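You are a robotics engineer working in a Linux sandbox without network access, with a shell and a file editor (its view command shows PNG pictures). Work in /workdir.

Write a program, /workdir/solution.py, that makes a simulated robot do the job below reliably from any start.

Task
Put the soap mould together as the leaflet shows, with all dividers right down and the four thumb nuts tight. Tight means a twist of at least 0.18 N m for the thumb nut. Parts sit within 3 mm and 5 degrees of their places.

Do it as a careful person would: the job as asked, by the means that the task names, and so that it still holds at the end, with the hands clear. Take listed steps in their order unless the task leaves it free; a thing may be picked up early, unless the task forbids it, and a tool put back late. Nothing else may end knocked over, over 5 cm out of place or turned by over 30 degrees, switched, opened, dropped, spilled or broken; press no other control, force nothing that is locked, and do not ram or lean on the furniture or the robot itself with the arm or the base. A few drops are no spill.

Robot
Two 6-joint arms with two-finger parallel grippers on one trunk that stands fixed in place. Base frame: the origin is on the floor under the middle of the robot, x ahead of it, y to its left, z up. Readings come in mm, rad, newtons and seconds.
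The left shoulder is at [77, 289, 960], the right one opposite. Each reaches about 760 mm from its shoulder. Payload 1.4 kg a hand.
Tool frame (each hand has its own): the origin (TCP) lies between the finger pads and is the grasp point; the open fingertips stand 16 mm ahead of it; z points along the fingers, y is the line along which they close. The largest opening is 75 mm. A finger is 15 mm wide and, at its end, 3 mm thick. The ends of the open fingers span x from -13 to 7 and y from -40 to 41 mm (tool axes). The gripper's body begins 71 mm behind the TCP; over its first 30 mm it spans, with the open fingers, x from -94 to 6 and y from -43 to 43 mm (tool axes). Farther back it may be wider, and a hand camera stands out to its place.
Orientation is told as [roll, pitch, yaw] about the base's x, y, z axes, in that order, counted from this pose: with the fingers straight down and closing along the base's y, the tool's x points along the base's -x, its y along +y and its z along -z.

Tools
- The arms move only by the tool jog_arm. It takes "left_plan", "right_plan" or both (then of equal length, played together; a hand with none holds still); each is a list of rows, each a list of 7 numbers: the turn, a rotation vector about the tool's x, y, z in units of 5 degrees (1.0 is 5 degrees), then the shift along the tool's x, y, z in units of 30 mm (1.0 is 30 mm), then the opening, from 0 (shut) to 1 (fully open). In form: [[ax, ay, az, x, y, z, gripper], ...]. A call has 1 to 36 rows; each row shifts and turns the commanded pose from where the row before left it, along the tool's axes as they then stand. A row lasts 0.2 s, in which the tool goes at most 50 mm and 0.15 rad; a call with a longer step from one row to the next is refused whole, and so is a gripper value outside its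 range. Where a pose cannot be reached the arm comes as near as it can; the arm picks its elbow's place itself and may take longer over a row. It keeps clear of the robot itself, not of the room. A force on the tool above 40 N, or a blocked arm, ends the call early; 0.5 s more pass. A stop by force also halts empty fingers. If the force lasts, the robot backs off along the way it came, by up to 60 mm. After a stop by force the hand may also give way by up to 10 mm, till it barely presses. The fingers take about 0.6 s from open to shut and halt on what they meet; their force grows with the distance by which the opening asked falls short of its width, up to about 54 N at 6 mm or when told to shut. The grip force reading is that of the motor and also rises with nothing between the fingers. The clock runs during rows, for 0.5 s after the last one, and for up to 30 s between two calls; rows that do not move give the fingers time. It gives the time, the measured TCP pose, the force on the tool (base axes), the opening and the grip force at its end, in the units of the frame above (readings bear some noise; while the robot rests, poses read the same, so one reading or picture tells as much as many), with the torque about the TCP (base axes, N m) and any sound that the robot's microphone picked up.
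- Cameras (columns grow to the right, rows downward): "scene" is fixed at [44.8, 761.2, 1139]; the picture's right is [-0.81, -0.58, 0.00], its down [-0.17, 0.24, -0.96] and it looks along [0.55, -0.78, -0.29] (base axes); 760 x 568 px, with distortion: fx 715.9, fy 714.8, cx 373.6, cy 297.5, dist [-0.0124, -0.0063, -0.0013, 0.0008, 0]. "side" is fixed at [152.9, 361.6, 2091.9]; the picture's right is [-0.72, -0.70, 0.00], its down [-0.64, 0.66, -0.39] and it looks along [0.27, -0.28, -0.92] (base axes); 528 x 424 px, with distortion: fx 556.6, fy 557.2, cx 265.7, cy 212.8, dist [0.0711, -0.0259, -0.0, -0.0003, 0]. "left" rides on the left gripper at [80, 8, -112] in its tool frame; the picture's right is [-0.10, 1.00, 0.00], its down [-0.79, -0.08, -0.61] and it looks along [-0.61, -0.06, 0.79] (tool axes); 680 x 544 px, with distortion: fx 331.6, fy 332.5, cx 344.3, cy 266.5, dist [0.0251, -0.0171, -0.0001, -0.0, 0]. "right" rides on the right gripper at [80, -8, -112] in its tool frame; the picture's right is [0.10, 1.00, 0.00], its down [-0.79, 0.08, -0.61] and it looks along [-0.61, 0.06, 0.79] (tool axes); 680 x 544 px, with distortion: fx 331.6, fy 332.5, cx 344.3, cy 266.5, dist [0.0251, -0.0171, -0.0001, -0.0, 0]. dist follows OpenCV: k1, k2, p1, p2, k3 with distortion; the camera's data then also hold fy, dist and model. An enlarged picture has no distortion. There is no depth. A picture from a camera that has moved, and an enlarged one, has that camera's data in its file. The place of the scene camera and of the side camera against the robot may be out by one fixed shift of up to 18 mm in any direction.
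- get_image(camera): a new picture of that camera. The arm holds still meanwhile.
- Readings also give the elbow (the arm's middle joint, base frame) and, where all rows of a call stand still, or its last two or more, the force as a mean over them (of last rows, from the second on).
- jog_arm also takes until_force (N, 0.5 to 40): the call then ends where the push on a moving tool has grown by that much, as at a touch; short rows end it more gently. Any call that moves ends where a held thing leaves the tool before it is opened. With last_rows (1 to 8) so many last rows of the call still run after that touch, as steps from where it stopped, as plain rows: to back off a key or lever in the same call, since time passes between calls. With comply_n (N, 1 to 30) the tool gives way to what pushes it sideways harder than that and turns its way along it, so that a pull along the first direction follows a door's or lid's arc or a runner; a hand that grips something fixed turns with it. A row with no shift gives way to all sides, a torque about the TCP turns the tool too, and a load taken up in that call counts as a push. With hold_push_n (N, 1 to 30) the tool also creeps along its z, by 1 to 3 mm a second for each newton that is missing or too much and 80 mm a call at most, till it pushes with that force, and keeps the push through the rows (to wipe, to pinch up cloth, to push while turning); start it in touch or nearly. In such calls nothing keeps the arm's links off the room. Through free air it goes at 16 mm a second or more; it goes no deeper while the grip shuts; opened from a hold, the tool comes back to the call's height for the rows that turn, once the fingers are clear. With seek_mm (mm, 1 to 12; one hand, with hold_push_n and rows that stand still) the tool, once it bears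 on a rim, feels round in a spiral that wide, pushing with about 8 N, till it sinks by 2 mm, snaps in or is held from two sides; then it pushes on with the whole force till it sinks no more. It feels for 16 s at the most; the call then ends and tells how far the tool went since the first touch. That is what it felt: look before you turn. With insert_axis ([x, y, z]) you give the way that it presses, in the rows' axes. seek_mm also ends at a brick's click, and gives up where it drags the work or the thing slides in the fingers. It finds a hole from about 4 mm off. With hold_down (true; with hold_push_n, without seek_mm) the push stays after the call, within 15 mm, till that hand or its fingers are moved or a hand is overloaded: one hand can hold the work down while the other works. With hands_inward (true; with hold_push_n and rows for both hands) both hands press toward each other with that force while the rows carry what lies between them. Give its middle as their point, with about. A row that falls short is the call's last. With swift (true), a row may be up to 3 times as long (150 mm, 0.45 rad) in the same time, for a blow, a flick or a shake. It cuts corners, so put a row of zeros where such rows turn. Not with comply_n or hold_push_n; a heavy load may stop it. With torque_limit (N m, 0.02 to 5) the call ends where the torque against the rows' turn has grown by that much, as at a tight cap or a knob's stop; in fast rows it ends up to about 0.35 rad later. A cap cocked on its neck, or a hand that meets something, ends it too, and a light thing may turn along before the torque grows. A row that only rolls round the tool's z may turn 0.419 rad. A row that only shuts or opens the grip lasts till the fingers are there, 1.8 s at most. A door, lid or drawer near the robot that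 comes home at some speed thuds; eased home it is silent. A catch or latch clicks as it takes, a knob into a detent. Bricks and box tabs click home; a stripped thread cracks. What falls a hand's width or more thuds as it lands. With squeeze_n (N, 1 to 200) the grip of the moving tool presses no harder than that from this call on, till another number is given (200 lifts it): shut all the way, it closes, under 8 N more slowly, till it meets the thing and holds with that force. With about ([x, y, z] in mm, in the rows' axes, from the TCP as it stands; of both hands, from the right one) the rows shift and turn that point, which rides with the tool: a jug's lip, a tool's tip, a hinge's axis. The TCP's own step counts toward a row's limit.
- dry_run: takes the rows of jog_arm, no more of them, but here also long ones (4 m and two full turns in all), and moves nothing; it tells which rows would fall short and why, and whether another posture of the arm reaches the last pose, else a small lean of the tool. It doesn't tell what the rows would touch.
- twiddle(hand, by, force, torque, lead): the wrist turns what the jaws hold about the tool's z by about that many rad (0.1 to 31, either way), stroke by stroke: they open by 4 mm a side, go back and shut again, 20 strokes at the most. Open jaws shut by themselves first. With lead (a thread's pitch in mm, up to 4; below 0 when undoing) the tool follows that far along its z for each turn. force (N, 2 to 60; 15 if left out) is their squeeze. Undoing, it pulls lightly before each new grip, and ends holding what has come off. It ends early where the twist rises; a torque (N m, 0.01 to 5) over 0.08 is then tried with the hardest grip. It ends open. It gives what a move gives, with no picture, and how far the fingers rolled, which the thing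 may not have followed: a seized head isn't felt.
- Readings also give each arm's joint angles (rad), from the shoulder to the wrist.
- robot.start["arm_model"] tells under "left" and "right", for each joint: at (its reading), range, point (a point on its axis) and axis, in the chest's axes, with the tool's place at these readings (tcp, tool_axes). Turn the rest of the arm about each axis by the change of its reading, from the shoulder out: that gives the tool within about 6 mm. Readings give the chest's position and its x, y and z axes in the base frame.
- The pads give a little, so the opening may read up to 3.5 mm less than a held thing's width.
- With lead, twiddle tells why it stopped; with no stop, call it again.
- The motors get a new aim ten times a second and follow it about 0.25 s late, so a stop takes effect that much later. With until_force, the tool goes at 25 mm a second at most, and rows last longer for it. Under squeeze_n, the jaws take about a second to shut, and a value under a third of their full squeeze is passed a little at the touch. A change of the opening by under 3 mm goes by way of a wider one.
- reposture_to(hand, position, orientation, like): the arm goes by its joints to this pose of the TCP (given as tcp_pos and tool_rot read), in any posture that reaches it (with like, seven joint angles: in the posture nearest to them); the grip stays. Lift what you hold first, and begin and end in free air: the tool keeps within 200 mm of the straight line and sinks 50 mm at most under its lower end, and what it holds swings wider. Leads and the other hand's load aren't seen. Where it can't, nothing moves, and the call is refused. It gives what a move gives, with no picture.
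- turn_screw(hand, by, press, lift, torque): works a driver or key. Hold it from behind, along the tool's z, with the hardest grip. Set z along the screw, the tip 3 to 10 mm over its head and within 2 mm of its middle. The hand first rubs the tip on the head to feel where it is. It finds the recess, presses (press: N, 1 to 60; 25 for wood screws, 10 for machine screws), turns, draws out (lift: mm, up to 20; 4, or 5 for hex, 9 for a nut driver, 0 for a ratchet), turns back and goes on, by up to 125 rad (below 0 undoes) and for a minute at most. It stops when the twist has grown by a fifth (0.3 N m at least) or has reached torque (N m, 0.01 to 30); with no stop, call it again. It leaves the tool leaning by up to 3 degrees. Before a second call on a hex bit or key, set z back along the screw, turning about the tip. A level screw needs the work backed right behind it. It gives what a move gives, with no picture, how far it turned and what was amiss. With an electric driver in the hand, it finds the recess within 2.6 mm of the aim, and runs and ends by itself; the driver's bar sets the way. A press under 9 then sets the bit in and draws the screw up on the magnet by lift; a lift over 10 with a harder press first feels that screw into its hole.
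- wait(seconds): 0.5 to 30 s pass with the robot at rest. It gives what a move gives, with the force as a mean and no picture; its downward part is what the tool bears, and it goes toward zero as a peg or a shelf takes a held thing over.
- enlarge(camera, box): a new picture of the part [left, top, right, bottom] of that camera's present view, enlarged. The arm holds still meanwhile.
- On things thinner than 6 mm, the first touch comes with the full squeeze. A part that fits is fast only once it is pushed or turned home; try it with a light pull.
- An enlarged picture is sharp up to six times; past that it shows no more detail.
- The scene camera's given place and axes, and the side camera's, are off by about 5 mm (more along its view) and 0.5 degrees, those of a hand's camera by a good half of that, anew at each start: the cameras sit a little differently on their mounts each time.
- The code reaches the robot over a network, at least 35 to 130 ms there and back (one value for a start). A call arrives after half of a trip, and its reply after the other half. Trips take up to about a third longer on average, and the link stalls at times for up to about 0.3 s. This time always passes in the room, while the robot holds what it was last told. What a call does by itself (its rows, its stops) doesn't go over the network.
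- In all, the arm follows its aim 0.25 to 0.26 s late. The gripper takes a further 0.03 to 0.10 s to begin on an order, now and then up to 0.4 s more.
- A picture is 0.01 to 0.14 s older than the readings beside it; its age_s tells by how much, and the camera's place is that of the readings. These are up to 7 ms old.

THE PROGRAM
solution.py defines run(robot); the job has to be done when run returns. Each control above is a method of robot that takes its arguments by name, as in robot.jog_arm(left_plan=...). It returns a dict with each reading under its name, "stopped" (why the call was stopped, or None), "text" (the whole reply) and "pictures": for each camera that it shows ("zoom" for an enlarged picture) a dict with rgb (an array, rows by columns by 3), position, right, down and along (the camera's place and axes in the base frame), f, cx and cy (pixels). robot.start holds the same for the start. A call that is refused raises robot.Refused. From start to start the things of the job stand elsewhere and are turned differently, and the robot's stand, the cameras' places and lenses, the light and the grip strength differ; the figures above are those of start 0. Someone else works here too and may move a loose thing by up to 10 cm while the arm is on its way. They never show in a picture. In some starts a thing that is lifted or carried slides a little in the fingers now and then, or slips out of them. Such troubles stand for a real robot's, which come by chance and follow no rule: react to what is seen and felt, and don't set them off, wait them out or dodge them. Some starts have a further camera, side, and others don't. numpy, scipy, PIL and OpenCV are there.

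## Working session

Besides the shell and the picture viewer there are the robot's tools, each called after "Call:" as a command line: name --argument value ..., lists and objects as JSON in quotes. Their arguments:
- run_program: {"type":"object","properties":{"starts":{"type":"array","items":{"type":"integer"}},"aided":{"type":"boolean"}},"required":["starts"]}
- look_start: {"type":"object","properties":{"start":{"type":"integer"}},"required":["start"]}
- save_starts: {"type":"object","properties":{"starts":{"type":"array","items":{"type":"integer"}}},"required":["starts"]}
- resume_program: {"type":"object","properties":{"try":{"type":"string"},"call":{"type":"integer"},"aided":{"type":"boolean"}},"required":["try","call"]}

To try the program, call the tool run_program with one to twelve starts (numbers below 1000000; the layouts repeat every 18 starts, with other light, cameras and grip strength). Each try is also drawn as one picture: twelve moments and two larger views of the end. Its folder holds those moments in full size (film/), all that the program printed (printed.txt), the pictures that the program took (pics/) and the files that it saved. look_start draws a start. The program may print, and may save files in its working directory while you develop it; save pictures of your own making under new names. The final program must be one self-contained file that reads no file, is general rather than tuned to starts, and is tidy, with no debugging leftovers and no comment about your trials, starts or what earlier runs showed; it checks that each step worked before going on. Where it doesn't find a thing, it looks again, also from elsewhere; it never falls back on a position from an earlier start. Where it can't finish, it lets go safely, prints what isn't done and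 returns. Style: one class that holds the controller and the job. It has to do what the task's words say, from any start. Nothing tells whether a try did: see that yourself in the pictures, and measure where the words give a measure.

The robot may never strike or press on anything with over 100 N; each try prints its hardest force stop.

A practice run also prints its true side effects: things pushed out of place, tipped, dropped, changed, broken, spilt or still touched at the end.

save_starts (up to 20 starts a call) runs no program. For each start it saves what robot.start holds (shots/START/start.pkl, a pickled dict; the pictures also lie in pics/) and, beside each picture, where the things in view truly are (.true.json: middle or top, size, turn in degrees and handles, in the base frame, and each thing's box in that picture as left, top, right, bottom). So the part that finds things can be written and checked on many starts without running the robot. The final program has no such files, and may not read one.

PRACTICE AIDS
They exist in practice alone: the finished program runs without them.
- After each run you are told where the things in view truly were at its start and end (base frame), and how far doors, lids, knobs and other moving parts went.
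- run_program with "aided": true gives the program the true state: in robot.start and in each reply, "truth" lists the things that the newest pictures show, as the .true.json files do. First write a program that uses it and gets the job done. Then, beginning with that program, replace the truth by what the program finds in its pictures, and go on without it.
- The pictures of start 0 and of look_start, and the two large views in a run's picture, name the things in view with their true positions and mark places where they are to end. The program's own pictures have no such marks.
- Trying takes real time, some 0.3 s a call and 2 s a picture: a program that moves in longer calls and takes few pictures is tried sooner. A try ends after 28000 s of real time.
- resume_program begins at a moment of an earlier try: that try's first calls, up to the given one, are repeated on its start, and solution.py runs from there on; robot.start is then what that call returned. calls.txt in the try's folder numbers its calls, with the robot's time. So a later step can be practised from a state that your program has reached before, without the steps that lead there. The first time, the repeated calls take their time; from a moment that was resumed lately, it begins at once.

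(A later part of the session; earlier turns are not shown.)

```bash
cd /workdir; sed -n 326,430p src/10_geometry.py; cat src/70_base.py src/80_planning.py
```

```text
        'side': bar_shape('pine', 231, 12, 40, [(-37.5, 6, 5), (37.5, 6, 5)], 0.5),
        'long divider': bar_shape('white', 231, 56, 5, [(-37.5, 6, 28), (37.5, 6, 28)], 0.4,
                                  turn(X, np.pi / 2)),
        'short divider': bar_shape('teal', 118, 56, 5, [(0, 6.1, 29)], 0.4, turn(X, -np.pi / 2)),
        'nut': make_shape([('black', prism_edges(circle(12.75, count=20), -3.7, 8.5, 0)
                            + mark_edges(circle(3.15, count=8)[::-1], 8.5)),
                           ('brass', prism_edges(circle(8), -8.5, -3.7, 0))],
                          [*knob, ((-6, -6, -8.5), (6, 6, 0))], ((-13, -13, -8.5), (13, 13, 8.5)))}
    for name in ('board', 'base'):
        shapes[name].skin = np.vstack([box_skin(*box, 6) for box in shapes[name].boxes[1:]])
    nut = shapes['nut']
    nut.corners = np.vstack([np.c_[circle(radius, count=10), np.full(10, height)]
                             for radius, height in ((12.5, 8.5), (12.5, -3.7), (7.8, -8.5))])
    nut.skin = np.vstack([nut.corners, 8.5 * Z])
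    for name, shape in shapes.items():  # the edges by which a part differs from itself turned over
        shape.flip = frame(4.8 * Z * (name == 'nut'), turn(X, np.pi))
        shape.detail = KDTree(shape.centres).query(carry(shape.flip, shape.centres))[0] > 2.2
    return shapes


SHAPES = kit_shapes()

# The leaflet's order, with each part's places on the base.
PLACES = {
    'end': [frame((121 * way, 0, 20), turn(Z, way * np.pi / 2)) for way in (1, -1)],
    'side': [frame((0, -60.4, 20)), frame((0, 60.4, 20), turn(Z, np.pi))],
    'long divider': [frame((0, 0, 28))],
    'short divider': [frame((37.5 * way, 0, 28), turn(Z, np.pi / 2)) for way in (1, -1)],
    'nut': [frame((x, y, WALL_TOP + 8.5)) for x, y in STUDS]}
GUIDES = {'side': 'end', 'long divider': 'end', 'short divider': 'side'}


def stage(gate, lifts, along=0.0, matters=(0, 0, 0)):
    """A step of a part's way in.

    It names the height of an edge on which the part may catch, how high each of its two feet is to
    be over that edge, a shift along the part, and which errors (see BIASES) would make it catch.
    """
    return Record(gate=gate, lifts=np.add(gate, lifts), along=along, matters=np.array(matters))


# Long bars go in one foot first; between grooves, that foot then makes room for the other.
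BETWEEN_ENDS = [stage(WALL_TOP, (9, 18), -1.3), stage(WALL_TOP, (-6, 3), -1.3, (0, 1, 0)),
                stage(WALL_TOP, (-14, -6), 1.3, (0, 0, 1))]
STAGES = {
    'end': [stage(STUD_TOP, (9, 18)), stage(STUD_TOP, (-6, 3), 0, (1, 1, 0)),
            stage(STUD_TOP, (-14, -6), 0, (0.5, 0, 1))],
    'side': BETWEEN_ENDS, 'long divider': BETWEEN_ENDS,
    'short divider': [stage(DIVIDER_TOP, (9, 9)), stage(DIVIDER_TOP, (-7, -7), 0, (1, 0, 0)),
                      stage(WALL_TOP, (-7, -7), 0, (0, 0.7, 0.7)), stage(28, (-7, -7), 0, (0, 0.7, 0.7))],
    'nut': [stage(STUD_TOP - WALL_TOP, (9, 9)), stage(STUD_TOP - WALL_TOP, (-7, -7), 0, (1, 0.7, 0.7))]}
SLIDES = [(5, 0, 0), (-5, 0, 0), (0, 5, 0), (0, -5, 0), (0, 0, 0.1), (0, 0, -0.1)]  # in the fingers
NUT_OPENING, TIGHT = 37.0, 0.29  # mm; N m, well over the least twist that counts as tight
# Errors that the pictures may have about a bar: along it, and across it at either foot.
BIASES = np.random.default_rng(0).standard_t(5, (1500, 3)) @ [[0.8, 0, 0], [0, 0.8, 0.8], [0, 0.4, -0.4]]
PATIENCE = 25  # setbacks
SEARCH_ORDER = ['short divider', 'long divider', 'side', 'end', 'nut']

SYMMETRIES = {kind: np.array([frame(rotation=turn(axis, 2 * np.pi * k / count)) for k in range(count)])
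              for kind, axis, count in [('end', Y, 2), ('side', Y, 2), ('long divider', Z, 2),
                                        ('short divider', Z, 2), ('nut', Z, 18)]}

# Joint readings, alike for both arms, from which the hands look over the table.
OUTLOOKS = [joints_for(1, tool_pose(position, np.radians(angles))) for position, angles in [
    ((330, 130, 1040), (0, -15, -15)), ((370, 110, 970), (-15, -12, 25)),
    ((420, 370, 1020), (0, -20, 10)), ((290, 360, 1000), (0, 5, 35)),
    ((380, 190, 960), (0, -5, -60)), ((400, 250, 990), (-12, -12, 50))]]
SEARCHES = [(0, 1, 2, 3), (4, 5, 2, 0)]
MEETINGS = np.array([tool_pose(position, np.radians(angles)) for position in itertools.product(
    (330, 400), (-70, 0, 70), (930,)) for angles in itertools.product(
    range(-80, 81, 20), range(-80, 81, 20), range(-100, 101, 25))])  # where a hand offers a part
PARKED = joints_for(1, tool_pose((300, 330, 1000), np.radians((0, -10, 0))))


def hand_gap(points, width):
    """The gap between points, given in the tool's axes, and a hand that is open this wide."""
    near = points[np.all((points > (-150, -110, -290)) & (points < (160, 110, 60)), 1)]
    low = near[near[:, 2] > -110]
    return min(distance(near, BODY_PLANES),
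               distance(np.c_[low[:, 0], abs(low[:, 1]) - width / 2, low[:, 2]], FINGER_PLANES))


def hand_skin(width):
    """Points all over a hand that is open this wide."""
    finger = np.vstack([np.linspace(a, b, 5) for piece in FINGER for a, b in itertools.combinations(piece, 2)])
    finger = np.unique((finger / 2).round() * 2, axis=0) + width / 2 * Y
    return np.vstack([finger, finger * [1, -1, 1], *[box_skin(box[0], box[-1], 20) for box in (PALM, MOTOR, CAMERA)]])


def nut_holds():
    for about, lean in itertools.product(SYMMETRIES['nut'], np.radians(np.arange(-180, 180, 15))):
        room = (7.5 if np.cos(lean) > 0 else 4.5) - 8 * abs(np.sin(lean))  # under the fingertips
        beyond = np.clip(room / max(abs(np.cos(lean)), 0.1), 3, 6.5)
        pad = about @ frame(2.5 * Z, turn(Y, lean) @ DOWN) @ frame((beyond - 8) * Z)
        yield pad, 25, 2 * min(abs(lean + 0.26), abs(abs(lean) - np.pi) + 0.5), lean


def bar_holds(kind):
    shape = SHAPES[kind]
    places = {'end': (0, 18, 36, 80), 'side': (0, 18, 56, 76, 98), 'long divider': (0, 18, 58, 80, 98),
              'short divider': (0, 26, 34)}[kind]
    for family, (quarter, along, half, lean) in enumerate(itertools.product(
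            range(4), sorted({way * x for x in places for way in (1, -1)}), (0, 1),
            np.radians(np.arange(-48, 49, 12)))):
        width, height = shape.size[[1 + quarter % 2, 2 - quarter % 2]]
    # ------------------------------------------------------------------------ drawing the base near

    def base_astray(self):
        """Whether the bare base stands too far off, or too askew, for both arms to work on it."""
        aside, back, _ = self.relative(self.base, self.board)[:3, 3]
        askew = wrapped(heading(self.relative(self.base, self.board)), np.pi)
        return not any(part.done for part in self.kit) and self.drawings < 3 and (
            abs(aside) > 45 or abs(back + self.base_inset()) > 15 or abs(askew) > 0.12)

    def base_inset(self):
        """How far from the board's middle toward the robot the base should stand."""
        return np.clip(self.pose(self.board)[0, 3] - 400, 20, 75)

    def base_ways(self):
        """Ways to slide the base to where both arms reach it, as lists of its poses, best first."""
        board, start, ways = self.pose(self.board), self.pose(self.base), []
        cloud = np.vstack([carry(self.pose(part), part.shape.skin) for part in self.parts
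                           if part.known and part is not self.base and not part.done]
                          + [carry(board, LEAFLET)])
        cloud = cloud[cloud[:, 2] < BOARD + 40]
        outline = np.array([[(-140, -100, -99), (140, 100, 99)]])
        for aside, half in itertools.product(range(-30, 31, 10), (0, np.pi)):
            goal = board @ frame((aside, -self.base_inset(), PLATE), turn(Z, half))
            swing = wrapped(heading(goal) - heading(start))
            if abs(swing) < 2:
                count = 1.5 * max(np.linalg.norm(goal[:3, 3] - start[:3, 3]), 146 * abs(swing)) / 12
                poses = [frame(start[:3, 3] + share * (goal[:3, 3] - start[:3, 3]),
                               turn(Z, share * swing) @ start[:3, :3]) for share in eased(count)]
                gaps = [min(15, box_distance(carry(inverse(pose), cloud), outline)) for pose in poses]
                ways.append((abs(goal[1, 3]) / 5 + abs(swing) - min(gaps) - gaps[-1], poses))
        return [poses for _, poses in sorted(ways, key=lambda way: way[0])]

    def stud_way(self, arm, stud, poses, cloud):
        """The hand's poses that hold a stud while the base takes the given poses, or None."""
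        tips = [carry(pose, [*stud, STUD_TOP - 10]) for pose in [self.pose(self.base), *poses]]
        outward = tips[0] - arm.links[0]
        for lean in np.radians((0, 10, 20, 30, 40)):
            rotation = turn(Z, np.arctan2(outward[1], outward[0])) @ turn(Y, -lean) @ DOWN
            tools = [frame(tip - 6 * rotation[:, 2], rotation) for tip in tips]
            above = tools[0] @ frame(-45 * Z)
            if (self.strain(arm, above, *tools) < 1.2
                    and all(self.clearance(tool, 20, cloud) > 5 for tool in tools[::4])):
                return Record(cost=lean, tools=tools, above=above, stud=stud)
        return None

    def draw_base(self):
        """Slides the base near and square, with each hand on one of its studs."""
        self.drawings += 1
        clouds = {arm: self.obstacles(arm, [self.base], False) for arm in self.arms}
        for poses in self.base_ways():
            ways = [[self.stud_way(arm, stud, poses, clouds[arm]) for stud in STUDS] for arm in self.arms]
            pairs = [(left, right) for left, right in itertools.product(*ways) if left and right
                     and min(a[1, 3] - b[1, 3] for a, b in zip(left.tools, right.tools)) > 150]
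            if pairs:
                break
        else:
            raise Setback('the base cannot be reached')
        pair = dict(zip(self.arms, min(pairs, key=lambda pair: pair[0].cost + pair[1].cost)))
        on_base = {arm: inverse(self.pose(self.base)) @ way.tools[0] for arm, way in pair.items()}
        for arm in self.arms:
            arm.opening = 26
            self.travel(arm, pair[arm].above)
            if self.look(arm).seen[self.base][0] < 0.5:
                self.base.known = False
                raise Setback('the base is not where it was')
        for arm in self.arms:
            self.line(arm, self.pose(self.base) @ on_base[arm])
            arm.opening = 0
        self.send({arm: [arm.aim] * 2 for arm in self.arms}, squeeze_n=18)
        self.note('studs', self.left.width, self.right.width)
        held = all(2 < arm.width < 8 for arm in self.arms)
        if held:
            studs = {arm: inverse(arm.T) @ self.pose(self.base) @ [*pair[arm].stud, 0, 1] for arm in self.arms}
            paths = {arm: [self.joints(arm, tool) for tool in pair[arm].tools[1:]] for arm in self.arms}
            self.follow(paths)
            self.send({arm: np.linspace(arm.aim, arm.aim + np.clip(paths[arm][-1] - arm.q, -0.06, 0.06), 4)
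                       for arm in self.arms})
            left, right = (arm.T[:3, :3] @ studs[arm][:3] + arm.T[:3, 3] for arm in self.arms)
            seen, modelled = left - right, pair[self.left].stud - pair[self.right].stud
            rotation = turn(Z, np.arctan2(seen[1], seen[0]) - np.arctan2(modelled[1], modelled[0]))
            centre = (left + right) / 2 - rotation[:, :2] @ (pair[self.left].stud + pair[self.right].stud) / 2
            self.put(self.base, self.ground, frame([*centre[:2], self.pose(self.base)[2, 3]], rotation),
                     [4, 4, 0.3, 0.001, 0.001, 0.03])
        for arm in self.arms:
            arm.opening = 26
        self.send({arm: [self.slack_aim(arm)] * 2 for arm in self.arms})
        self.follow({arm: self.straight(arm, arm.T @ frame(-40 * Z), 20) for arm in self.arms})
        for arm in self.arms:
            self.look(arm)


    # ------------------------------------------------------------------------ planning

    def opening_for(self, tool, width, cloud):
        """The opening with which the hand can come to this pose and leave it, or None."""
        for gap in (9, 6, 4):
            if all(self.clearance(tool @ frame(-back * Z), width + 2 * gap, cloud) > 2
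                   for back in (0, 20, 45)):
                return min(width + 2 * gap, OPENING)
        return None

    def reach(self, arm, tools, rise):
        """The cost of coming down to tool poses from a height and of backing off from them."""
        costs = self.strain(arm, tools, tools @ frame(-45 * Z), shifted(tools, rise * Z))
        return np.where(tools[..., 2, 2] < -0.5, costs, np.inf)

    def placing_costs(self, arm, part, place, tools):
        """For each hold, the cost of fitting the part in its place and the symmetry it takes."""
        if part.name == 'nut':
            return self.screwing_costs(arm, place, tools)
        goals = self.pose(self.base) @ place @ SYMMETRIES[part.name]
        costs = 1.5 * self.reach(arm, goals[:, None] @ tools, STAGES[part.name][0].lifts.mean() + 20)
        return costs.min(0), goals[costs.argmin(0)]

    def endings(self, part, place):
        """For each arm, the cost of each hold for fitting the part; infinite where it can't."""
        holds, endings = HOLDS[part.name], {}
        for arm in self.arms:
            cloud = self.obstacles(arm, [part], False)
            costs, goals = self.placing_costs(arm, part, place, holds.tools)
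            endings[arm] = np.full(len(costs), np.inf)
            for index in cheapest(costs + holds.costs, 200):
                if self.clearance(goals[index] @ holds.tools[index], holds.widths[index] + 12, cloud) > 2:
                    endings[arm][index] = costs[index] + holds.costs[index]
        return endings

    def takes(self, arm, part, onward, count):
        """The best ways to pick the part up, given what each hold costs afterwards."""
        holds, cloud, found = HOLDS[part.name], self.obstacles(arm, [part], False), {}
        tools = self.pose(part) @ holds.skewed
        costs = self.reach(arm, tools, 36) + holds.skew_costs + onward[:, None]
        costs += self.racked(part) * (holds.excess > 0)
        for index, skew in cheapest(costs, 400):
            family, width, excess = holds.families[index], holds.widths[index], holds.excess[index, skew]
            if family not in found and (opening := self.opening_for(tools[index, skew], width + excess, cloud)):
                found[family] = Record(arm=arm, part=part, cost=costs[index, skew], hold=holds.tools[index],
                                       on_part=holds.skewed[index, skew], width=width, excess=excess,
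                                       opening=opening, direct=False, origin=self.pose(part))
            if len(found) == count:
                break
        return list(found.values())

    def spots(self, part):
        """Free and level poses on the board or the base where the part can wait upright."""
        cloud, size, poses = self.obstacles(self.left, [part], False), part.shape.size, []
        centres = carry(self.pose(self.board), np.mgrid[-330:331:30, -120:61:30, 0:1].reshape(3, -1).T)
        if all(other.name == 'end' for other in self.kit if other.done):
            on_base = carry(self.pose(self.base), np.mgrid[-70:71:35, -40:41:40, 0:1].reshape(3, -1).T)
            centres = np.vstack([centres, on_base])
        elif part.name == 'nut':
            ledges = np.mgrid[-75:76:25, -86:87:172, 0:1].reshape(3, -1).T
            centres = np.vstack([centres, carry(self.pose(self.base), ledges)])
        feet, around = (corners(-reach, reach)[::2] for reach in (0.35 * size + 4, 0.5 * size + 12))
        for centre in centres:
            near = cloud[np.linalg.norm(cloud - centre, axis=1) < size[0] / 2 + 60]
            for angle in np.radians(np.arange(0, 360, 30 if part.name != 'nut' else 360)):
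                pose = self.pose(self.base) @ frame(rotation=turn(Z, angle))
                pose[:3, 3] = centre + size[2] / 2 * Z
                if (np.all(abs(self.floor(carry(pose, feet)) - centre[2]) < 2)
                        and np.all(self.floor(carry(pose, around)) < centre[2] + 2)
                        and box_distance(carry(inverse(pose), near), part.shape.bounds[None]) > min(14, size[0] / 6)):
                    poses.append(pose)
        return np.array(poses).reshape(-1, 4, 4)

    def stopover(self, take, spots, endings):
        """The best spot to leave the part for a better hold, as (cost, pose, opening), or None."""
        holds, cloud, options = HOLDS[take.part.name], self.obstacles(take.arm, [take.part], False), []
        poses = spots[:, None] @ SYMMETRIES[take.part.name]
        seconds = [(arm, index) for arm in self.arms for index in cheapest(endings[arm], 54)]
        before = self.reach(take.arm, poses @ take.hold, 30)
        after = np.array([endings[arm][index] + self.reach(arm, spots @ holds.tools[index], 30)
                          for arm, index in seconds] + [np.full(len(spots), np.inf)]).T
        for spot in cheapest(before.min(1) + after.min(1), 50):
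            firsts = ((before[spot, k], poses[spot, k], opening) for k in cheapest(before[spot], 8)
                      if (opening := self.opening_for(poses[spot, k] @ take.hold, take.width, cloud)))
            laters = (after[spot, k] for k in cheapest(after[spot], 16) if self.opening_for(
                spots[spot] @ holds.tools[seconds[k][1]], holds.widths[seconds[k][1]], cloud))
            if (first := next(firsts, None)) and (later := next(laters, None)) is not None:
                options.append((first[0] + later, *first[1:]))
            if len(options) == 3:
                break
        return min(options, key=lambda option: option[0], default=None)

    def meeting(self, take, endings):
        """The best way to pass the part to the other hand, as (cost, pose, its take), or None."""
        holds, giver, taker = HOLDS[take.part.name], take.arm, self.other(take.arm)
        later = np.where(holds.tools[:, 2, 2] < -0.6, REGRIP + 1 + holds.costs, np.inf)
        onward, poses, options = np.minimum(endings[taker], later), MEETINGS @ inverse(take.hold), []
        offers = self.strain(giver, MEETINGS, MEETINGS @ frame(-45 * Z)) + 1 + MEETINGS[:, 2, 2]
        poses, offers = poses[offers < np.inf], offers[offers < np.inf]
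        fingers = carry(take.hold, hand_skin(take.width + 6))
        for index in cheapest(onward, 300):
            tool, width = holds.tools[index], holds.widths[index]
            if all(hand_gap(carry(inverse(tool @ frame(-back * Z)), fingers), width + 16) > room
                   for back, room in ((0, 4), (25, 8), (50, 8))):
                costs = offers + self.strain(taker, poses @ tool, poses @ tool @ frame(-50 * Z))
                for spot in cheapest(costs, 8):
                    if self.arms_apart({giver: poses[spot] @ take.hold, taker: poses[spot] @ tool}):
                        options.append((costs[spot] + onward[index], poses[spot], Record(
                            arm=taker, part=take.part, hold=tool, width=width, excess=0, opening=width + 16,
                            direct=endings[taker][index] <= later[index], origin=None)))
                        break
            if len(options) == 6:
                break
        return min(options, key=lambda option: option[0], default=None)

    def arms_apart(self, tools):
        """Whether the arms keep to their sides, and clear of all below, with the hands at these poses."""
        links = [chain(arm.side, joints_for(arm.side, tool))[1][2:5] for arm, tool in tools.items()]
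        gap = np.linalg.norm(links[0][:, None] - links[1], axis=2).min()
        sides = sum(arm.side * points[2, 1] for arm, points in zip(tools, links))
        return gap > 170 and sides > 100 and min(points[:, 2].min() for points in links) > BOARD + 140

    def plan(self, parts, place):
        """The best way to pick up one of the parts: for its place, a stop on the way or a handover."""
        endings, holds = self.endings(parts[0], place), HOLDS[parts[0].name]
        options = [take for part in parts for arm in self.arms
                   for take in self.takes(arm, part, endings[arm], 1)]
        for take in options:
            take.direct = True
        for part in parts:
            if min([take.cost for take in options], default=np.inf) > REGRIP:
                spots = self.spots(part)
                for take in [take for arm in self.arms
                             for take in self.takes(arm, part, np.where(holds.upright, REGRIP + holds.costs / 2, np.inf), 5)]:
                    stop = self.stopover(take, spots, endings)
                    take.cost += stop[0] if stop else np.inf
                    options.append(take)
        if all(take.cost == np.inf for take in options):
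            for take in [take for part in parts for arm in self.arms
                         for take in self.takes(arm, part, REGRIP + holds.costs / 3, 10)]:
                meeting = self.meeting(take, endings)
                take.cost += meeting[0] if meeting else np.inf
                options.append(take)
        best = min(options, key=lambda take: take.cost, default=None)
        return best if best and best.cost < np.inf else None
```

```bash
cd /workdir; cat src/85_handling.py src/86_fitting.py
```

```text
    # ------------------------------------------------------------------------ picking up and putting down

    def confirm(self, arm, part):
        """Looks whether a part still lies as it did; if not, it is searched for from there."""
        pose, nut = self.pose(part), part.name == 'nut'
        self.loosen(part, [2, 2, 1, 0.05, 0.05, 0] if nut else [0.7, 0.7, 0.2, 0.01, 0.003, 0.01])
        view = self.look(arm, pose[:3, 3] + corners((-45, -45, 0), (45, 45, 0)) if nut else None)
        share, count = self.reconsider(part, view) if nut else view.seen[part]
        if share < 0.87 and abs(shift := self.best_shift(part, [view])) > 3:
            self.restart(part, self.pose(part) @ frame(shift * X))
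            share, count = self.agreement(self.fit([view], [part]), part)
        if share < 0.6 or count < 10:
            part.known = False
            self.find_part(part, [self.look(arm)], True)
            raise Setback('the %s is not where it was' % part.name)
        part.doubted, change = False, step_between(pose, self.pose(part))
        if np.linalg.norm(change[:3]) > 12 or np.linalg.norm(change[3:5 if nut else 6]) > (0.4 if nut else 0.15):
            raise Setback('the %s lies otherwise than it seemed to' % part.name)

    def reconsider(self, nut, view):
        """Tries every way in which a nut may rest on a close view; gives how well the best agrees."""
        pose = self.pose(nut)
        floor = self.floor(pose[:3, 3])[0]
        trials = [self.trial(nut, [view], each) for each in [pose, *resting('nut', *pose[:2, 3], floor)]]
        self.note('reconsider', np.array([trial.merit for trial in trials]), np.array([np.degrees(np.arccos(trial.pose[2, 2])) for trial in trials]).astype(int))
        best = max(trials, key=lambda trial: trial.merit)
        if best.merit < trials[0].merit + 0.03 or best.pose[:3, 2] @ trials[0].pose[:3, 2] > 0.97:
            best = trials[0]
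        self.restart(nut, best.pose)
        if best.pose[2, 2] > 0.99 and abs(best.pose[2, 3] - floor - 8.5) < 4:
            level = frame([*best.pose[:2, 3], floor + 8.5], turn(Z, heading(best.pose)))
            self.impose(nut, None, level, [9, 9, 0.4, 0.01, 0.01, 1])
        nut.evidence = 99
        return self.agreement(self.fit([view], [nut]), nut)

    def in_hand(self, arm, pose, slide, swivel):
        """Sets the held part's pose, which the pads fix but for a slide and a turn between them."""
        part, closing = arm.holding, np.eye(3)[abs(pose[1, :3]).argmax()]
        spread = np.r_[np.where(closing, 0.5, slide), np.where(closing, swivel, 0.02)]
        if part.name == 'nut':
            spread = np.r_[[min(slide, 1.5)] * 3, swivel, swivel, 0.001]
        self.put(part, arm, arm.T @ pose, spread)

    def check_hold(self, arm):
        if abs(arm.width - arm.take.width) > (3 if arm.take.width < 8 else 4.5):
            raise Setback('the %s has slipped' % arm.holding.name)

    def racked(self, part):
        pegs = carry(inverse(self.pose(part)) @ self.pose(self.board), [(x, y, 10) for x, y in PEGS])
        return self.pose(part)[2, 2] ** 2 > 0.9 and box_distance(pegs, part.shape.bounds[None]) < 9

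    def unrack(self, arm, pose):
        """Frees a bar held askew, which would jam if lifted: raises one end, then draws it out."""
        part, cloud, start = arm.holding, self.obstacles(arm, [self.board]), arm.T
        length, _, height = part.shape.size
        ways = []
        for along in (pose[:3, 0], -pose[:3, 0]):
            heel = frame(pose[:3, 3] - length / 2 * along - height / 2 * Z)
            tilted = heel @ frame(rotation=turn(np.cross(along, Z), 0.19)) @ inverse(heel) @ start
            drawn = shifted(tilted, 66 * along)
            gap = self.clearance(drawn, arm.width, cloud, (part.shape, inverse(start) @ shifted(pose, 8 * Z)))
            overhang = max(0, (pose[:3, 3] - start[:3, 3]) @ along - 8)
            cost = self.strain(arm, tilted, drawn, shifted(drawn, 30 * Z)) - min(gap, 5) + overhang / 4
            ways.append((cost, along, tilted, drawn))
        _, along, tilted, drawn = min(ways, key=lambda way: way[0])
        self.line(arm, tilted, 6)
        self.line(arm, drawn, 8)
        short = (drawn[:3, 3] - arm.T[:3, 3]) @ along
        if short > 7:
            self.shove(arm, min(short, 20) * along)

    def grasp(self, take, goal, squeeze=200):
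        """Goes in from a hover, shuts the fingers and tells whether they met the part."""
        arm = take.arm
        for attempt in range(3):
            if attempt:
                self.line(arm, goal @ frame(-45 * Z), 14)
            self.line(arm, goal @ frame(-26 * Z), 5, learn=0.8)
            if np.all(abs(step_between(arm.T, goal)[:2]) < (2.5, 1.5)):
                break
        self.line(arm, goal, 6, learn=0.6)
        self.grip(arm, 0, squeeze)
        self.note('gripped', arm.width, step_between(goal, arm.T))
        if not max(-4.5, 2 - take.width) < arm.width - take.width < 3 + take.excess:
            self.withdraw(arm, take.opening)
            return False
        arm.holding, arm.take = take.part, take
        self.in_hand(arm, shifted(inverse(take.hold), step_between(arm.T, goal)[:3] * [1, 0, 1]), 2.5, 0.05)
        return True

    def pick(self, take):
        arm, part = take.arm, take.part
        self.park(self.other(arm))
        arm.opening = take.opening
        self.travel(arm, self.pose(part) @ take.on_part @ frame(-45 * Z))
        self.confirm(arm, part)
        pose, jammed = self.pose(part), take.excess > 0 and self.racked(part)
        if self.clearance(pose @ take.on_part, take.opening, self.obstacles(arm, [part], False)) < 0.5:
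            raise Setback('something stands too near the %s' % part.name)
        goal = shifted(pose @ take.on_part, -1.5 * (take.width > 45) * Z)  # a flat divider is thin
        if not self.grasp(take, goal, 5 if jammed else 200):
            part.known = False
            raise Setback('the hand missed the %s' % part.name)
        rise, part.place, part.done = 36 if part.place is None else 66, None, False
        if jammed:
            self.unrack(arm, pose)
            self.grip(arm, 0, 200)
        self.rise(arm, rise)
        self.loosen(self.ground, [1, 1, 0, 0, 0, 0.002])
        self.check_hold(arm)

    def rise(self, arm, height):
        """Lifts the hand, drawing it in as far as the arm's reach and the wall ask for."""
        inward = unit((arm.links[0] - arm.T[:3, 3]) * [1, 1, 0])
        leftward = np.clip(5 - self.wall_gap(arm.T, carry(arm.T, CAMERA)), 0, 40) * Y
        goals = [shifted(arm.T, height * (Z + share * inward) + leftward) for share in (0, 0.3, 0.7, 1.5)]
        self.line(arm, next((goal for goal in goals if self.strain(arm, goal) < np.inf), goals[0]), 12)

    def withdraw(self, arm, opening):
        arm.holding = None
        self.grip(arm, min(opening, OPENING))
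        self.line(arm, arm.T @ frame(-45 * Z), 14)

    def set_down(self, arm, spot, opening):
        part = arm.holding
        self.travel(arm, shifted(spot, 28 * Z) @ inverse(part.T))
        self.check_hold(arm)
        self.line(arm, shifted(spot, -2 * Z) @ inverse(part.T), 7)
        pose = frame([*self.pose(part)[:2, 3], spot[2, 3]], spot[:3, :3])
        self.put(part, self.ground, pose, [4, 2, 0.5, 0.01, 0.01, 0.03])
        self.withdraw(arm, opening)
        self.confirm(arm, part)

    def hand_over(self, giver, pose, take):
        """Offers the held part at a pose in the air, where the other hand takes it."""
        part, taker = giver.holding, take.arm
        self.travel(giver, pose @ inverse(part.T))
        taker.opening = take.opening
        self.travel(taker, self.pose(part) @ take.hold @ frame(-50 * Z))
        self.check_hold(giver)
        self.in_hand(giver, part.T, 4, 0.07)
        share, count = self.look(taker, parts=[part]).seen[part]
        self.look(giver, parts=[part])
        self.save('offer')
        if share < 0.45 or count < 8 or not self.grasp(take, self.pose(part) @ take.hold):
            raise Setback('the %s could not be handed over' % part.name)
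        self.withdraw(giver, giver.width + 12)
        self.park(giver)
        self.check_hold(taker)

    # ------------------------------------------------------------------------ fitting a part

    def watch(self, arm, point):
        """Posts a free hand so that its camera sees a point past the working hand."""
        cloud = self.obstacles(arm)
        cloud = np.vstack([cloud, cloud[cloud[:, 2] > BOARD + 80] - 45 * Z])
        for away, lean, azimuth in itertools.product((150, 190, 240, 300), (0.6, 0.8, 1.0), (0.8, 1.05, 1.3)):
            pose = frame(point, turn(Z, -arm.side * azimuth) @ turn(Y, -lean) @ DOWN) @ frame(-away * Z)
            if self.strain(arm, pose) < 1 and self.clearance(pose, 0, cloud) > 20:
                arm.opening = 0
                self.travel(arm, pose)
                return [arm]
        return []

    def feet(self, part, pose):
        """The two ends of a part's lower edge."""
        length, _, height = part.shape.size
        return carry(pose, [(way * (length / 2 - 3), 0, -height / 2) for way in (1, -1)])

    def target(self, part):
        """Where a part has to go, given where the parts that guide it truly stand on the base."""
        guides = [other for other in self.kit if other.done and other.name == GUIDES.get(part.name)]
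        feet = self.feet(part, part.place)
        for guide in guides:
            near = np.linalg.norm(feet - guide.place[:3, 3], axis=1).argmin()
            feet[near] = carry(guide.T @ inverse(guide.place), feet[near])
        along = feet[0] - feet[1]
        return self.pose(self.base) @ frame([*feet.mean(0)[:2], part.place[2, 3]],
                                            turn(Z, np.arctan2(along[1], along[0])))

    def offsets(self, part):
        """How far each foot is from its place: along the part, across it and upward."""
        target = self.target(part)
        return (self.feet(part, self.pose(part)) - self.feet(part, target)) @ target[:3, :3]

    def poised(self, part, step, aside=np.zeros(3)):
        """The hand's pose at a stage of the held part's way in, a little aside as given."""
        length, _, height = part.shape.size
        rotation = turn(Z, (aside[1] - aside[2]) / length) @ turn(Y, (step.lifts[1] - step.lifts[0]) / length)
        sole = frame((step.along + aside[0], aside[1:].mean(), step.lifts.mean() - height / 2), rotation)
        return self.target(part) @ sole @ frame(height / 2 * Z) @ inverse(part.T)

    def lower(self, arm, step, speeds, aside=np.zeros(3), **options):
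        """Takes the held part to a stage; gives its offsets by the readings."""
        part = arm.holding
        self.follow({arm: self.descent(arm, self.poised(part, step, aside), *speeds)}, **options)
        self.note('lowered', step.lifts, aside, self.offsets(part).round(1).tolist())
        self.check_hold(arm)
        return self.offsets(part)

    def mould(self):
        """The base and all that is on it, after allowing for a shift by a touch."""
        parts = [part for part in self.kit if part.known and part.parent is self.base]
        self.loosen(self.base, [0.3, 0.3, 0, 0, 0, 0.002])
        for part in parts:
            self.loosen(part, np.multiply([0.1, 0.1, 0.02, 0.001, 0, 0.0005], part.name != 'nut'))
        return [self.base, *parts]

    def examine(self, part, eyes):
        """Looks at a part and the mould with the given hands; tells how well the part is borne out."""
        reach = part.shape.corners * (5 if part.name == 'nut' else 1.2)
        bounds = np.vstack([carry(pose, reach) for pose in (self.pose(part), self.target(part))])
        if part.name != 'nut':
            bounds = np.vstack([bounds, carry(self.pose(self.base), self.base.shape.corners)])
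        views = [self.photograph(eye, bounds) for eye in eyes]
        self.interpret(views, [*{part: 0, **dict.fromkeys(self.mould())}])
        self.note('seen', self.offsets(part).round(1).tolist(), step_between(inverse(part.parent.take.hold) if part.parent in self.arms else part.place, part.T))
        self.check_mould([view.seen for view in views])
        return max(view.seen[part][0] for view in views)

    def inspect(self, arm, eyes, slide=0.6, swivel=0.02):
        """Gives the held part's offsets, allowing for a slide and a swivel in the fingers."""
        part = arm.holding
        self.check_hold(arm)
        self.in_hand(arm, part.T, slide, swivel)
        if self.examine(part, eyes) < 0.45:
            arm.take.direct = False
            raise Setback('the %s has turned in the fingers' % part.name)
        return self.offsets(part)

    def check_mould(self, seen):
        marks = np.array([mark for each in seen for part, mark in each.items()
                          if self.base in (part, part.parent)])
        if marks[:, 0] @ marks[:, 1] < 0.4 * marks[:, 1].sum():
            self.base.known = False
            raise Setback('the base is not where it was')

    @staticmethod
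    def errors_of(offsets):
        """The offsets that matter on the way in: along the part, and across it at either foot."""
        return np.r_[offsets[:, 0].mean(), offsets[:, 1]]

    @staticmethod
    def chance_at(step, errors):
        """How likely a part passes a stage with these errors."""
        return 0.5 - 0.5 * np.tanh((np.linalg.norm(errors * step.matters, axis=-1) - 1.3) / 0.7)

    def best_aside(self, step, weights):
        """Where to aim, given how likely each of the pictures' possible errors is by now."""
        mean = -weights @ BIASES / weights.sum()
        asides = np.where(step.matters > 0, np.vstack([mean, -BIASES[:150]]), mean)
        return asides[(self.chance_at(step, asides[:, None] + BIASES) @ weights).argmax()]

    def feel_way(self, arm, eyes):
        """Lowers the held part stage by stage; where it catches, lifts it and tries a little aside."""
        part, weights, trim = arm.holding, np.ones(len(BIASES)), np.zeros(3)
        nut = part.name == 'nut'
        for back, step in zip(STAGES[part.name], STAGES[part.name][1:]):
            entering, enough = step.lifts < step.gate, step.gate - (1.7 if nut else 3)
            for attempt in itertools.count():
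                aside = self.best_aside(step, weights) + attempt / 3 * step.along * X
                if attempt:
                    self.lower(arm, back, (3, 3), aside + trim)
                offsets = self.lower(arm, step, (1.7, 1.3), aside + trim)
                miss = self.errors_of(offsets) - aside - step.along * X
                if offsets[entering, 2].max() > enough - 1.2:
                    self.shove(arm, -3.5 * Z)
                    offsets = self.offsets(part)
                    self.note('pressed', offsets.round(1).tolist())
                if attempt or nut or offsets[entering, 2].max() > enough - 1.2:
                    offsets = self.inspect(arm, eyes)
                entered = offsets[entering, 2].max() < enough and abs(offsets[:, :2]).max() < (2.2 if nut else 4.5)
                chances = self.chance_at(step, BIASES + self.errors_of(offsets))
                weights *= 0.1 + (chances if entered else 1 - chances)
                if entered:
                    break
                trim = np.clip(trim - 0.6 * miss, -3, 3)
                self.save('caught')
                if attempt == 6:
                    raise Setback('the %s does not go in' % part.name)

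    def engage(self, arm, place, goal):
        """Brings the held part over its place and into its guides; gives the hands that watch."""
        part, first = arm.holding, STAGES[arm.holding.name][0]
        turned = inverse(goal) @ self.pose(self.base) @ place
        self.attach(part, arm, turned)
        part.place, arm.take.hold = place, inverse(turned) @ arm.take.hold
        self.travel(arm, shifted(self.poised(part, first), 19 * Z))
        eyes = [arm, *self.watch(self.other(arm), self.target(part)[:3, 3] + first.gate * Z + 10 * Z)]
        self.inspect(arm, eyes, 4, 0.07)
        for attempt in range(3):
            if attempt:
                self.lower(arm, stage(first.gate, first.lifts - first.gate + 14, first.along), (5, 5))
            miss = self.errors_of(self.lower(arm, first, (4, 1.2), learn=0.8)) - first.along * X
            if np.all(abs(miss) < (1.5, 1.1, 1.1)):
                break
        self.inspect(arm, eyes, 0.6, 0.01)
        self.feel_way(arm, eyes)
        return eyes

    def seat(self, arm, eyes):
        """Presses the held bar right down, lets go of it and checks how it sits."""
        part = arm.holding
        outward = self.pose(self.base)[:3, :3] @ (unit(part.place[:3, 3] * [1, 1, 0]) + X * (part.name != 'end'))
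        if all(self.lower(arm, stage(0, (lift, lift)), (5, 4))[:, 2].max() > 23 for lift in (16, 6)):
            raise Setback('the %s sticks' % part.name)
        for depth in (-5, -12):
            offsets = self.lower(arm, stage(0, (depth, depth)), (6, 2),
                                 force=1.2 * outward * (part.name != 'short divider'))
            if offsets[:, 2].max() < 1.8 or self.inspect(arm, eyes)[:, 2].max() < 1.8:
                break
        self.attach(part, self.base)
        self.withdraw(arm, arm.take.width + 14)
        self.loosen(part, [0.7, 0.7, 0.7, 0.01, 0.007, 0.007])
        part.done = any(self.examine(part, some) > 0.5 and self.sits(part) for some in ([arm], eyes))
        if not part.done:
            raise Setback('the %s does not sit right' % part.name)
        self.impose(part, self.base, part.place, [0.6, 0.6, 0.2, 0.008, 0.002, 0.005])

    def sits(self, part):
        """Whether a bar is right down between its guides, which leave it no room to be off."""
        offsets, step = self.offsets(part), step_between(part.place, part.T)
        return offsets[:, 2].max() < 2 and abs(offsets).max() < 3.5 and np.linalg.norm(step[3:]) < 0.1
```

```bash
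cd /workdir; cat src/87_nuts.py src/90_job.py; cat dev/common.py dev/full.py
```

```text
    # ------------------------------------------------------------------------ the nuts

    def stroke_angles(self, arm, seat, tools):
        """For holds of a nut on its seat: the turns about the stud, and which of them a stroke spans."""
        outward = seat[:3, 3] - arm.links[0]
        middle = np.arctan2(outward[1], outward[0]) - heading(seat) - np.arctan2(-tools[:, 1, 0], -tools[:, 0, 0])
        angles = middle[:, None] + np.linspace(2.1, -2.1, 43)
        turns = np.tile(np.eye(4), (*angles.shape, 1, 1))
        turns[..., :3, :3] = Rotation.from_rotvec(angles.reshape(-1, 1) * Z).as_matrix().reshape(*angles.shape, 3, 3)
        poses = seat @ turns @ tools[:, None]
        free = self.strain(arm, poses, shifted(poses, 12 * Z)) < 0.4
        free[:, 21] &= self.reach(arm, poses[:, 21], 45) < 1.1
        return angles, np.c_[np.cumprod(free[:, 21::-1], 1)[:, :0:-1], np.cumprod(free[:, 21:], 1)] > 0

    def screwing_costs(self, arm, place, tools):
        seat = self.pose(self.base) @ place
        angles, spanned = self.stroke_angles(arm, seat, tools)
        costs = np.where(spanned.sum(1) > 12, 30 / (spanned.sum(1) + 1), np.inf)
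        costs += 20 * np.maximum(0, tools[:, 2, 2] + 0.82)  # a hand that leans far needs wide swings
        return costs, np.array([seat @ frame(rotation=turn(Z, angle)) for angle in angles[:, 21]])

    @staticmethod
    def lift_of(nut):
        return nut.T[2, 3] - nut.place[2, 3]

    def swing(self, arm, nut, hold, start, end, sinking=0.0, speed=0.135, **options):
        """Works the fingers, then turns the hand about a nut from one angle to another."""
        seat = self.pose(self.base) @ nut.place @ frame(self.lift_of(nut) * Z)
        shares = np.linspace(0, 1, int(abs(end - start) / speed) + 2)[1:]
        poses = [seat @ frame(-share * sinking * Z, turn(Z, start + share * (end - start))) @ hold
                 for share in shares]
        self.follow({arm: [self.joints(arm, pose) for pose in poses]}, pause=True, **options)

    def look_at_nut(self, arm, nut):
        """Measures how high a nut is on its stud."""
        seat = self.pose(self.base) @ nut.place
        self.put(nut, self.base, shifted(seat, self.lift_of(nut) * Z), [0.3, 0.3, 2, 0.02, 0.02, 0.001])
        self.loosen(self.base, [1.5, 1.5, 0, 0, 0, 0.008])
        seen = self.look(arm, carry(seat, corners((-60, -60, -40), (60, 60, 45))), self.mould()).seen
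        self.note('nut', self.lift_of(nut), seen[nut], self.pose(self.base)[:2, 3], heading(self.pose(self.base)))
        if seen[nut][0] < 0.4 or self.lift_of(nut) > 7.5:
            nut.known, nut.place = False, None
            raise Setback('the nut is not on its stud')

    def tighten(self, arm, nut, hold, angle):
        """Turns a seated nut on with a firm grip; tells whether it came to resist enough.

        The same turn with open fingers first tells how much of the torque read is friction.
        """
        readings = []
        for step in range(-3, 10):
            arm.opening = NUT_OPENING * (step < 0)
            self.swing(arm, nut, hold, angle - 0.06 * step, angle - 0.06 * (step + 1), 0, 0.025, squeeze_n=200)
            readings.append(self.reply[arm.name + '_wrist_torque'][2])
            twist = np.mean(readings[-3:]) - np.clip(np.mean(readings[:3]), 0.08, 0.2)
            self.note('tighten', readings[-1], round(twist, 2), arm.width, round(heading(self.relative(arm, self.base) @ inverse(hold)), 3), (1000 * (arm.aim - arm.q)).round())
            if twist > TIGHT or step > 2 and twist < 0.08:
                break
        self.grip(arm, 0)
        self.grip(arm, NUT_OPENING)
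        return twist > TIGHT - 0.03

    def screw(self, arm, nut):
        """Runs a nut down its stud with a grip so light that it slips at the seat, then tightens it."""
        holds, seat = HOLDS['nut'], self.pose(self.base) @ nut.place
        endings = self.endings(nut, nut.place)[arm]
        if endings.min() == np.inf:
            raise Setback('the stud is out of reach')
        hold = holds.tools[endings.argmin()]
        angles, spanned = self.stroke_angles(arm, seat, hold[None])
        first, last = angles[spanned][[0, -1]]
        middle, sinking = np.clip(angles[0, 21], last + 0.65, first - 0.3), (first - last) / (2 * np.pi)
        angle = middle + wrapped(heading(inverse(seat) @ arm.T @ inverse(hold)) - middle)
        squeeze = 8
        for _ in range(8):
            before = self.lift_of(nut)
            for _ in range(int(np.clip(before / sinking + 1.4, 1, 6))):
                arm.opening = NUT_OPENING
                self.swing(arm, nut, hold, angle, first)
                arm.opening, angle, sunk = 0, last, np.clip(self.lift_of(nut), 0, sinking)
                self.swing(arm, nut, hold, first, last, sunk, squeeze_n=squeeze, force=-1.5 * (before > 5) * Z)
                self.note('stroke', arm.width, self.reply[arm.name + '_wrist_torque'][2], (self.relative(arm, self.base) @ inverse(hold))[:3, 3] - nut.T[:3, 3])
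                nut.T = shifted(nut.T, -sunk * Z)
            arm.opening, angle = NUT_OPENING, middle + 0.3
            self.swing(arm, nut, hold, last, angle)
            self.look_at_nut(arm, nut)
            stalled = self.lift_of(nut) > before - 0.25
            if self.lift_of(nut) < (3.2 if stalled else 0.2):
                nut.done = self.tighten(arm, nut, hold, middle)
                angle = middle + wrapped(heading(inverse(seat) @ arm.T @ inverse(hold)) - middle)
                if nut.done:
                    break
            squeeze = 14 if stalled else 8
        self.withdraw(arm, NUT_OPENING)
        if not nut.done:
            raise Setback('a nut does not get tight')

    def return_to_nut(self, nut):
        """Brings a hand down around a nut that is on its stud already; gives that hand."""
        endings = self.endings(nut, nut.place)
        arm = min(self.arms, key=lambda arm: endings[arm].min())
        hold = HOLDS['nut'].tools[endings[arm].argmin()]
        turned = inverse(self.pose(self.base)) @ self.screwing_costs(arm, nut.place, hold[None])[1][0]
        self.park(self.other(arm))
        arm.opening = NUT_OPENING + 6
        self.travel(arm, shifted(self.pose(self.base) @ turned, 40 * Z) @ hold)
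        self.look_at_nut(arm, nut)
        self.line(arm, shifted(self.pose(self.base) @ turned, self.lift_of(nut) * Z) @ hold, 8)
        return arm

    # ------------------------------------------------------------------------ the job

    def install(self, arm, place, goal):
        part = arm.holding
        watchers = self.engage(arm, place, goal)
        if part.name != 'nut':
            return self.seat(arm, watchers)
        self.park(self.other(arm))
        self.attach(part, self.base)
        arm.holding = None
        self.grip(arm, NUT_OPENING)
        self.save('onstud')
        endings = self.endings(part, place)
        if endings[arm].min() < endings[self.other(arm)].min() + 0.8:
            self.screw(arm, part)
        else:
            self.withdraw(arm, NUT_OPENING)

    def deliver(self, arm, place):
        """Brings the held part to its place, or to where it can be taken with a better hold."""
        part, take = arm.holding, arm.take
        take.hold = inverse(part.T)
        cost, goal = self.placing_costs(arm, part, place, take.hold[None])
        if take.direct and cost[0] < np.inf:
            return self.install(arm, place, goal[0])
        self.park(self.other(arm))
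        part.place, endings = None, self.endings(part, place)
        stop = self.stopover(take, self.spots(part), endings)
        if stop:
            return self.set_down(arm, *stop[1:])
        meeting = self.meeting(take, endings)
        if meeting:
            return self.hand_over(arm, *meeting[1:])
        self.put_back(arm)

    def put_back(self, arm):
        """Lays the held part on a free spot, or where it came from, and lets go."""
        part, cloud = arm.holding, self.obstacles(arm, other_arm=False)
        self.park(self.other(arm))
        spots, hold = (self.spots(part)[:, None] @ SYMMETRIES[part.name]).reshape(-1, 4, 4), inverse(part.T)
        if arm.take.origin is not None:
            spots = np.vstack([spots, arm.take.origin[None]])
        for index in cheapest(self.reach(arm, spots @ hold, 30), 60):
            opening = self.opening_for(spots[index] @ hold, arm.width, cloud)
            if opening:
                return self.set_down(arm, spots[index], opening)
        raise Setback('there is no room for the %s' % part.name)

    def next_place(self):
        """The kind of part that the leaflet asks for next and its place, or None."""
        for kind, places in PLACES.items():
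            free = [place for place in places if not any(part.done and part.place is place for part in self.kit)]
            if free:
                order = np.array([-0.1, -1 if kind == 'nut' else 1, 0])
                return kind, min(free, key=lambda place: carry(self.pose(self.base), place[:3, 3]) @ order)
        return None

    def search(self, kind):
        """Looks again, each time from other outlooks, for whatever is missing or in doubt."""
        for part in self.kit:
            if part.doubted and not part.done:
                part.known = part.doubted = False
        self.survey(SEARCHES[self.searches % len(SEARCHES)], kind == 'nut')
        self.searches += 1
        self.show()

    def advance(self):
        """Does the next thing that the job asks for; tells whether there was one."""
        if self.next_place() is None:
            return False
        kind, place = self.next_place()
        parts = [part for part in self.kit if part.name == kind and part.known and not part.done]
        missing = [part for part in self.kit if not part.done and (part.doubted or not part.known)
                   and (part.name != 'nut' or kind == 'nut')]
        holder = next((arm for arm in self.arms if arm.holding), None)
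        started = [part for part in parts if kind == 'nut' and part.place is not None]
        if holder and self.base.known and holder.holding.name == kind:
            self.deliver(holder, place)
        elif holder:
            self.put_back(holder)
        elif not (self.base.known and self.board.known and parts) or missing and self.searches < 1 + (kind == 'end'):
            if self.searches > 5:
                raise Setback('the %s cannot be found' % (kind if self.board.known else 'base'))
            self.search(kind)
        elif self.base_astray():
            self.draw_base()
        elif started:
            self.screw(self.return_to_nut(started[0]), started[0])
        else:
            take = self.plan(parts, place)
            if take is None:
                for part in parts:
                    part.doubted, self.searches = True, 0
                raise Setback('the %s cannot be reached' % kind)
            self.note('plan', kind, take.arm, take.direct, round(take.cost, 1), round(take.excess, 1), (take.hold @ [0, 0, 8, 1])[:3], np.arcsin(take.hold[0, 2]))
            self.pick(take)
            self.searches = 0
        return True

    def recover(self):
        """Gets the hands free of the work after a setback, and notes what they have lost."""
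        self.drop_views()
        for arm in self.arms:
            part = arm.holding
            if part and abs(arm.width - arm.take.width) > 3:
                self.restart(part, self.pose(part))
                part.known, part.place, arm.holding = False, None, None
            if not arm.holding and arm.opening == 0 and arm.width > 2:
                self.grip(arm, min(arm.width + 12, OPENING))
            if arm.T[2, 3] < BOARD + 120:
                self.rise(arm, min(60, BOARD + 130 - arm.T[2, 3]))

    def run(self):
        setbacks = 0
        while setbacks < PATIENCE:
            try:
                if not self.advance():
                    break
                self.save('step')
            except (Setback, self.robot.Refused) as setback:
                print('Setback:', setback)
                self.note('SETBACK', setback)
                setbacks += 1
                with contextlib.suppress(Setback, self.robot.Refused):
                    self.recover()
                self.save('setback')
        self.finish()

    def finish(self):
        """Lets go of everything, takes the hands away and tells what isn't done."""
        for arm in self.arms:
            with contextlib.suppress(Setback, self.robot.Refused):
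                if arm.holding:
                    self.put_back(arm)
        with contextlib.suppress(Setback, self.robot.Refused):
            self.recover()
            self.park(*self.arms)
        undone = [part.name for part in self.kit if not part.done]
        print('Not in place: ' + ', '.join(undone) if undone else 'The mould is assembled and its nuts are tight.')


def run(robot):
    MouldAssembler(robot).run()
import pickle, os, time, traceback, sys
np.set_printoptions(suppress=True, linewidth=220, precision=2, legacy='1.25')
class Tap:
    """counts calls"""
    def __init__(s, robot, n=0): s.r=robot; s.n=n; s.start=robot.start; s.Refused=robot.Refused; s.log=[]
    def __getattr__(s, k):
        f=getattr(s.r,k)
        def g(**a):
            r=f(**a); s.n+=1; pickle.dump((s.n,k,a,{x:y for x,y in r.items() if x!='pictures'}),REPLIES);REPLIES.flush(); s.t=r.get('time_s',getattr(s,'t',0))
            if 'leant' in r['text'] or 'sound' in r['text'] or 'heard' in r['text']:
                for l in r['text'].split('\n'):
                    if 'leant' in l or 'sound' in l or 'heard' in l: L('   !!',s.n,l[:200])
            return r
        return g
FOLLOWS=[];REPLIES=open('replies.pkl','wb') if os.path.exists('calls.txt') or 'runs' in os.getcwd() else None
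LOG=open('log.txt','w')
def L(*a): print(*a,file=LOG,flush=True)
def overlay(a,v,sc=1):
    im=v.rgb[:,:,::-1].copy();so=a.solids()
    for b in [p for p in a.parts if p.known]:
        s=a.edges_in(v,b,so)
        if s is None: continue
        for p,t,k in zip(s.spots,s.tangents,s.bold): cv2.line(im,tuple(((p-t)*16).astype(int).tolist()),tuple(((p+t)*16).astype(int).tolist()),(0,255,0) if k else(255,0,255),1,cv2.LINE_AA,4)
    return im
class Dev(MouldAssembler):
    def note(self, what, *a):
        n=self.robot.n;t=self.reply['time_s']
        if what=='look':
            arm,v,how=a;cv2.imwrite('o%04d_%s.jpg'%(n,arm.name[0]),overlay(self,v),[1,88])
            L(n,t,'look',arm.name,' '.join('%s %.2f/%d'%(p.name[:2],*s) for p,s in v.seen.items() if s[1]>12 and (s[0]<.75 or p.parent in self.arms or p is self.base)),*(['SHAKEN']+[x.name for x in how[0]] if how[0] else []),*(['SLID',how[2]] if how[1] else []))
        elif what=='follow':
            arm,path,start,learn=a;last=path[-1]-path[len(path)//2]
            FOLLOWS.append(dict(n=n,side=arm.side,path=np.array(path),start=start,q=arm.q,aim=arm.aim,lag=arm.lag.copy(),learn=learn,hold=arm.holding and arm.holding.name))
            try: d=chain(arm.side,path[-1])[0][:3,3]-chain(arm.side,arm.q)[0][:3,3]
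            except: d=0
            L(n,t,'  go',arm.name[0],len(path),np.round((path[-1]-arm.q)*1e3).astype(int),np.round(last*1e3).astype(int),d.round(1))
        else: L(n,t,what,*[getattr(x,'name',x) if isinstance(x,Record) else x for x in a])
    def save(self, tag=''):
        d={k:v for k,v in vars(self).items() if k not in('robot','reply')}
        def enc(x):
            return x
        class P(pickle.Pickler):
            def persistent_id(s,o):
                if o is Record: return 'R'
                for k,sh in SHAPES.items():
                    if o is sh: return 'S'+k
        with open('state%04d.pkl'%self.robot.n,'wb') as f: P(f).dump(d)
        pickle.dump(FOLLOWS,open('follows.pkl','wb'));L(self.robot.n,'saved',tag)
    @classmethod
    def load(cls, robot, path):
        class U(pickle.Unpickler):
            def persistent_load(s,k): return Record if k=='R' else SHAPES[k[1:]]
        a=cls.__new__(cls);vars(a).update(U(open(path,'rb')).load());a.robot=Tap(robot,int(path[-8:-4]));a.reply=robot.start
        for p in a.kit:
            if p.place is not None: p.place=min(PLACES[p.name],key=lambda q:abs(q-p.place).sum())
        for p in a.parts: vars(p).setdefault('doubted',False)
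        vars(a).setdefault('searches',0);vars(a).setdefault('drawings',0)
        if 0: a.intended=min(sum(PLACES.values(),[]),key=lambda q:abs(q-a.intended).sum())
        if 'left_tcp_pos' in robot.start: a.read(robot.start)
        return a
    def show(self):
        for p in self.parts:
            T=self.pose(p);L('  ',p.name,p.known,T[:3,3].round(1),np.degrees(Rotation.from_matrix(T[:3,:3]).as_euler('xyz')).round(1),round(getattr(p,'evidence',0),1),'DONE'*bool(p.done))
def steps(a,until,limit=3):
    bad=0
    while bad<limit and not until(a):
        try:
            if not a.advance(): break
            a.save('step')
        except Setback as e:
            L('SETBACK',e);print('setback',a.robot.n,e);bad+=1;a.save('setback')
    a.show();print('calls',a.robot.n)
PATIENCE=8
class Capped(Dev):
    def advance(self):
        if self.reply['time_s']>2500: L('TIME CAP');return False
        return super().advance()
def run(robot):
    a=Capped(Tap(robot))
    try: a.run()
    except Exception:
        L(traceback.format_exc());print(traceback.format_exc()[-900:])
    a.show();print('calls',a.robot.n)
```

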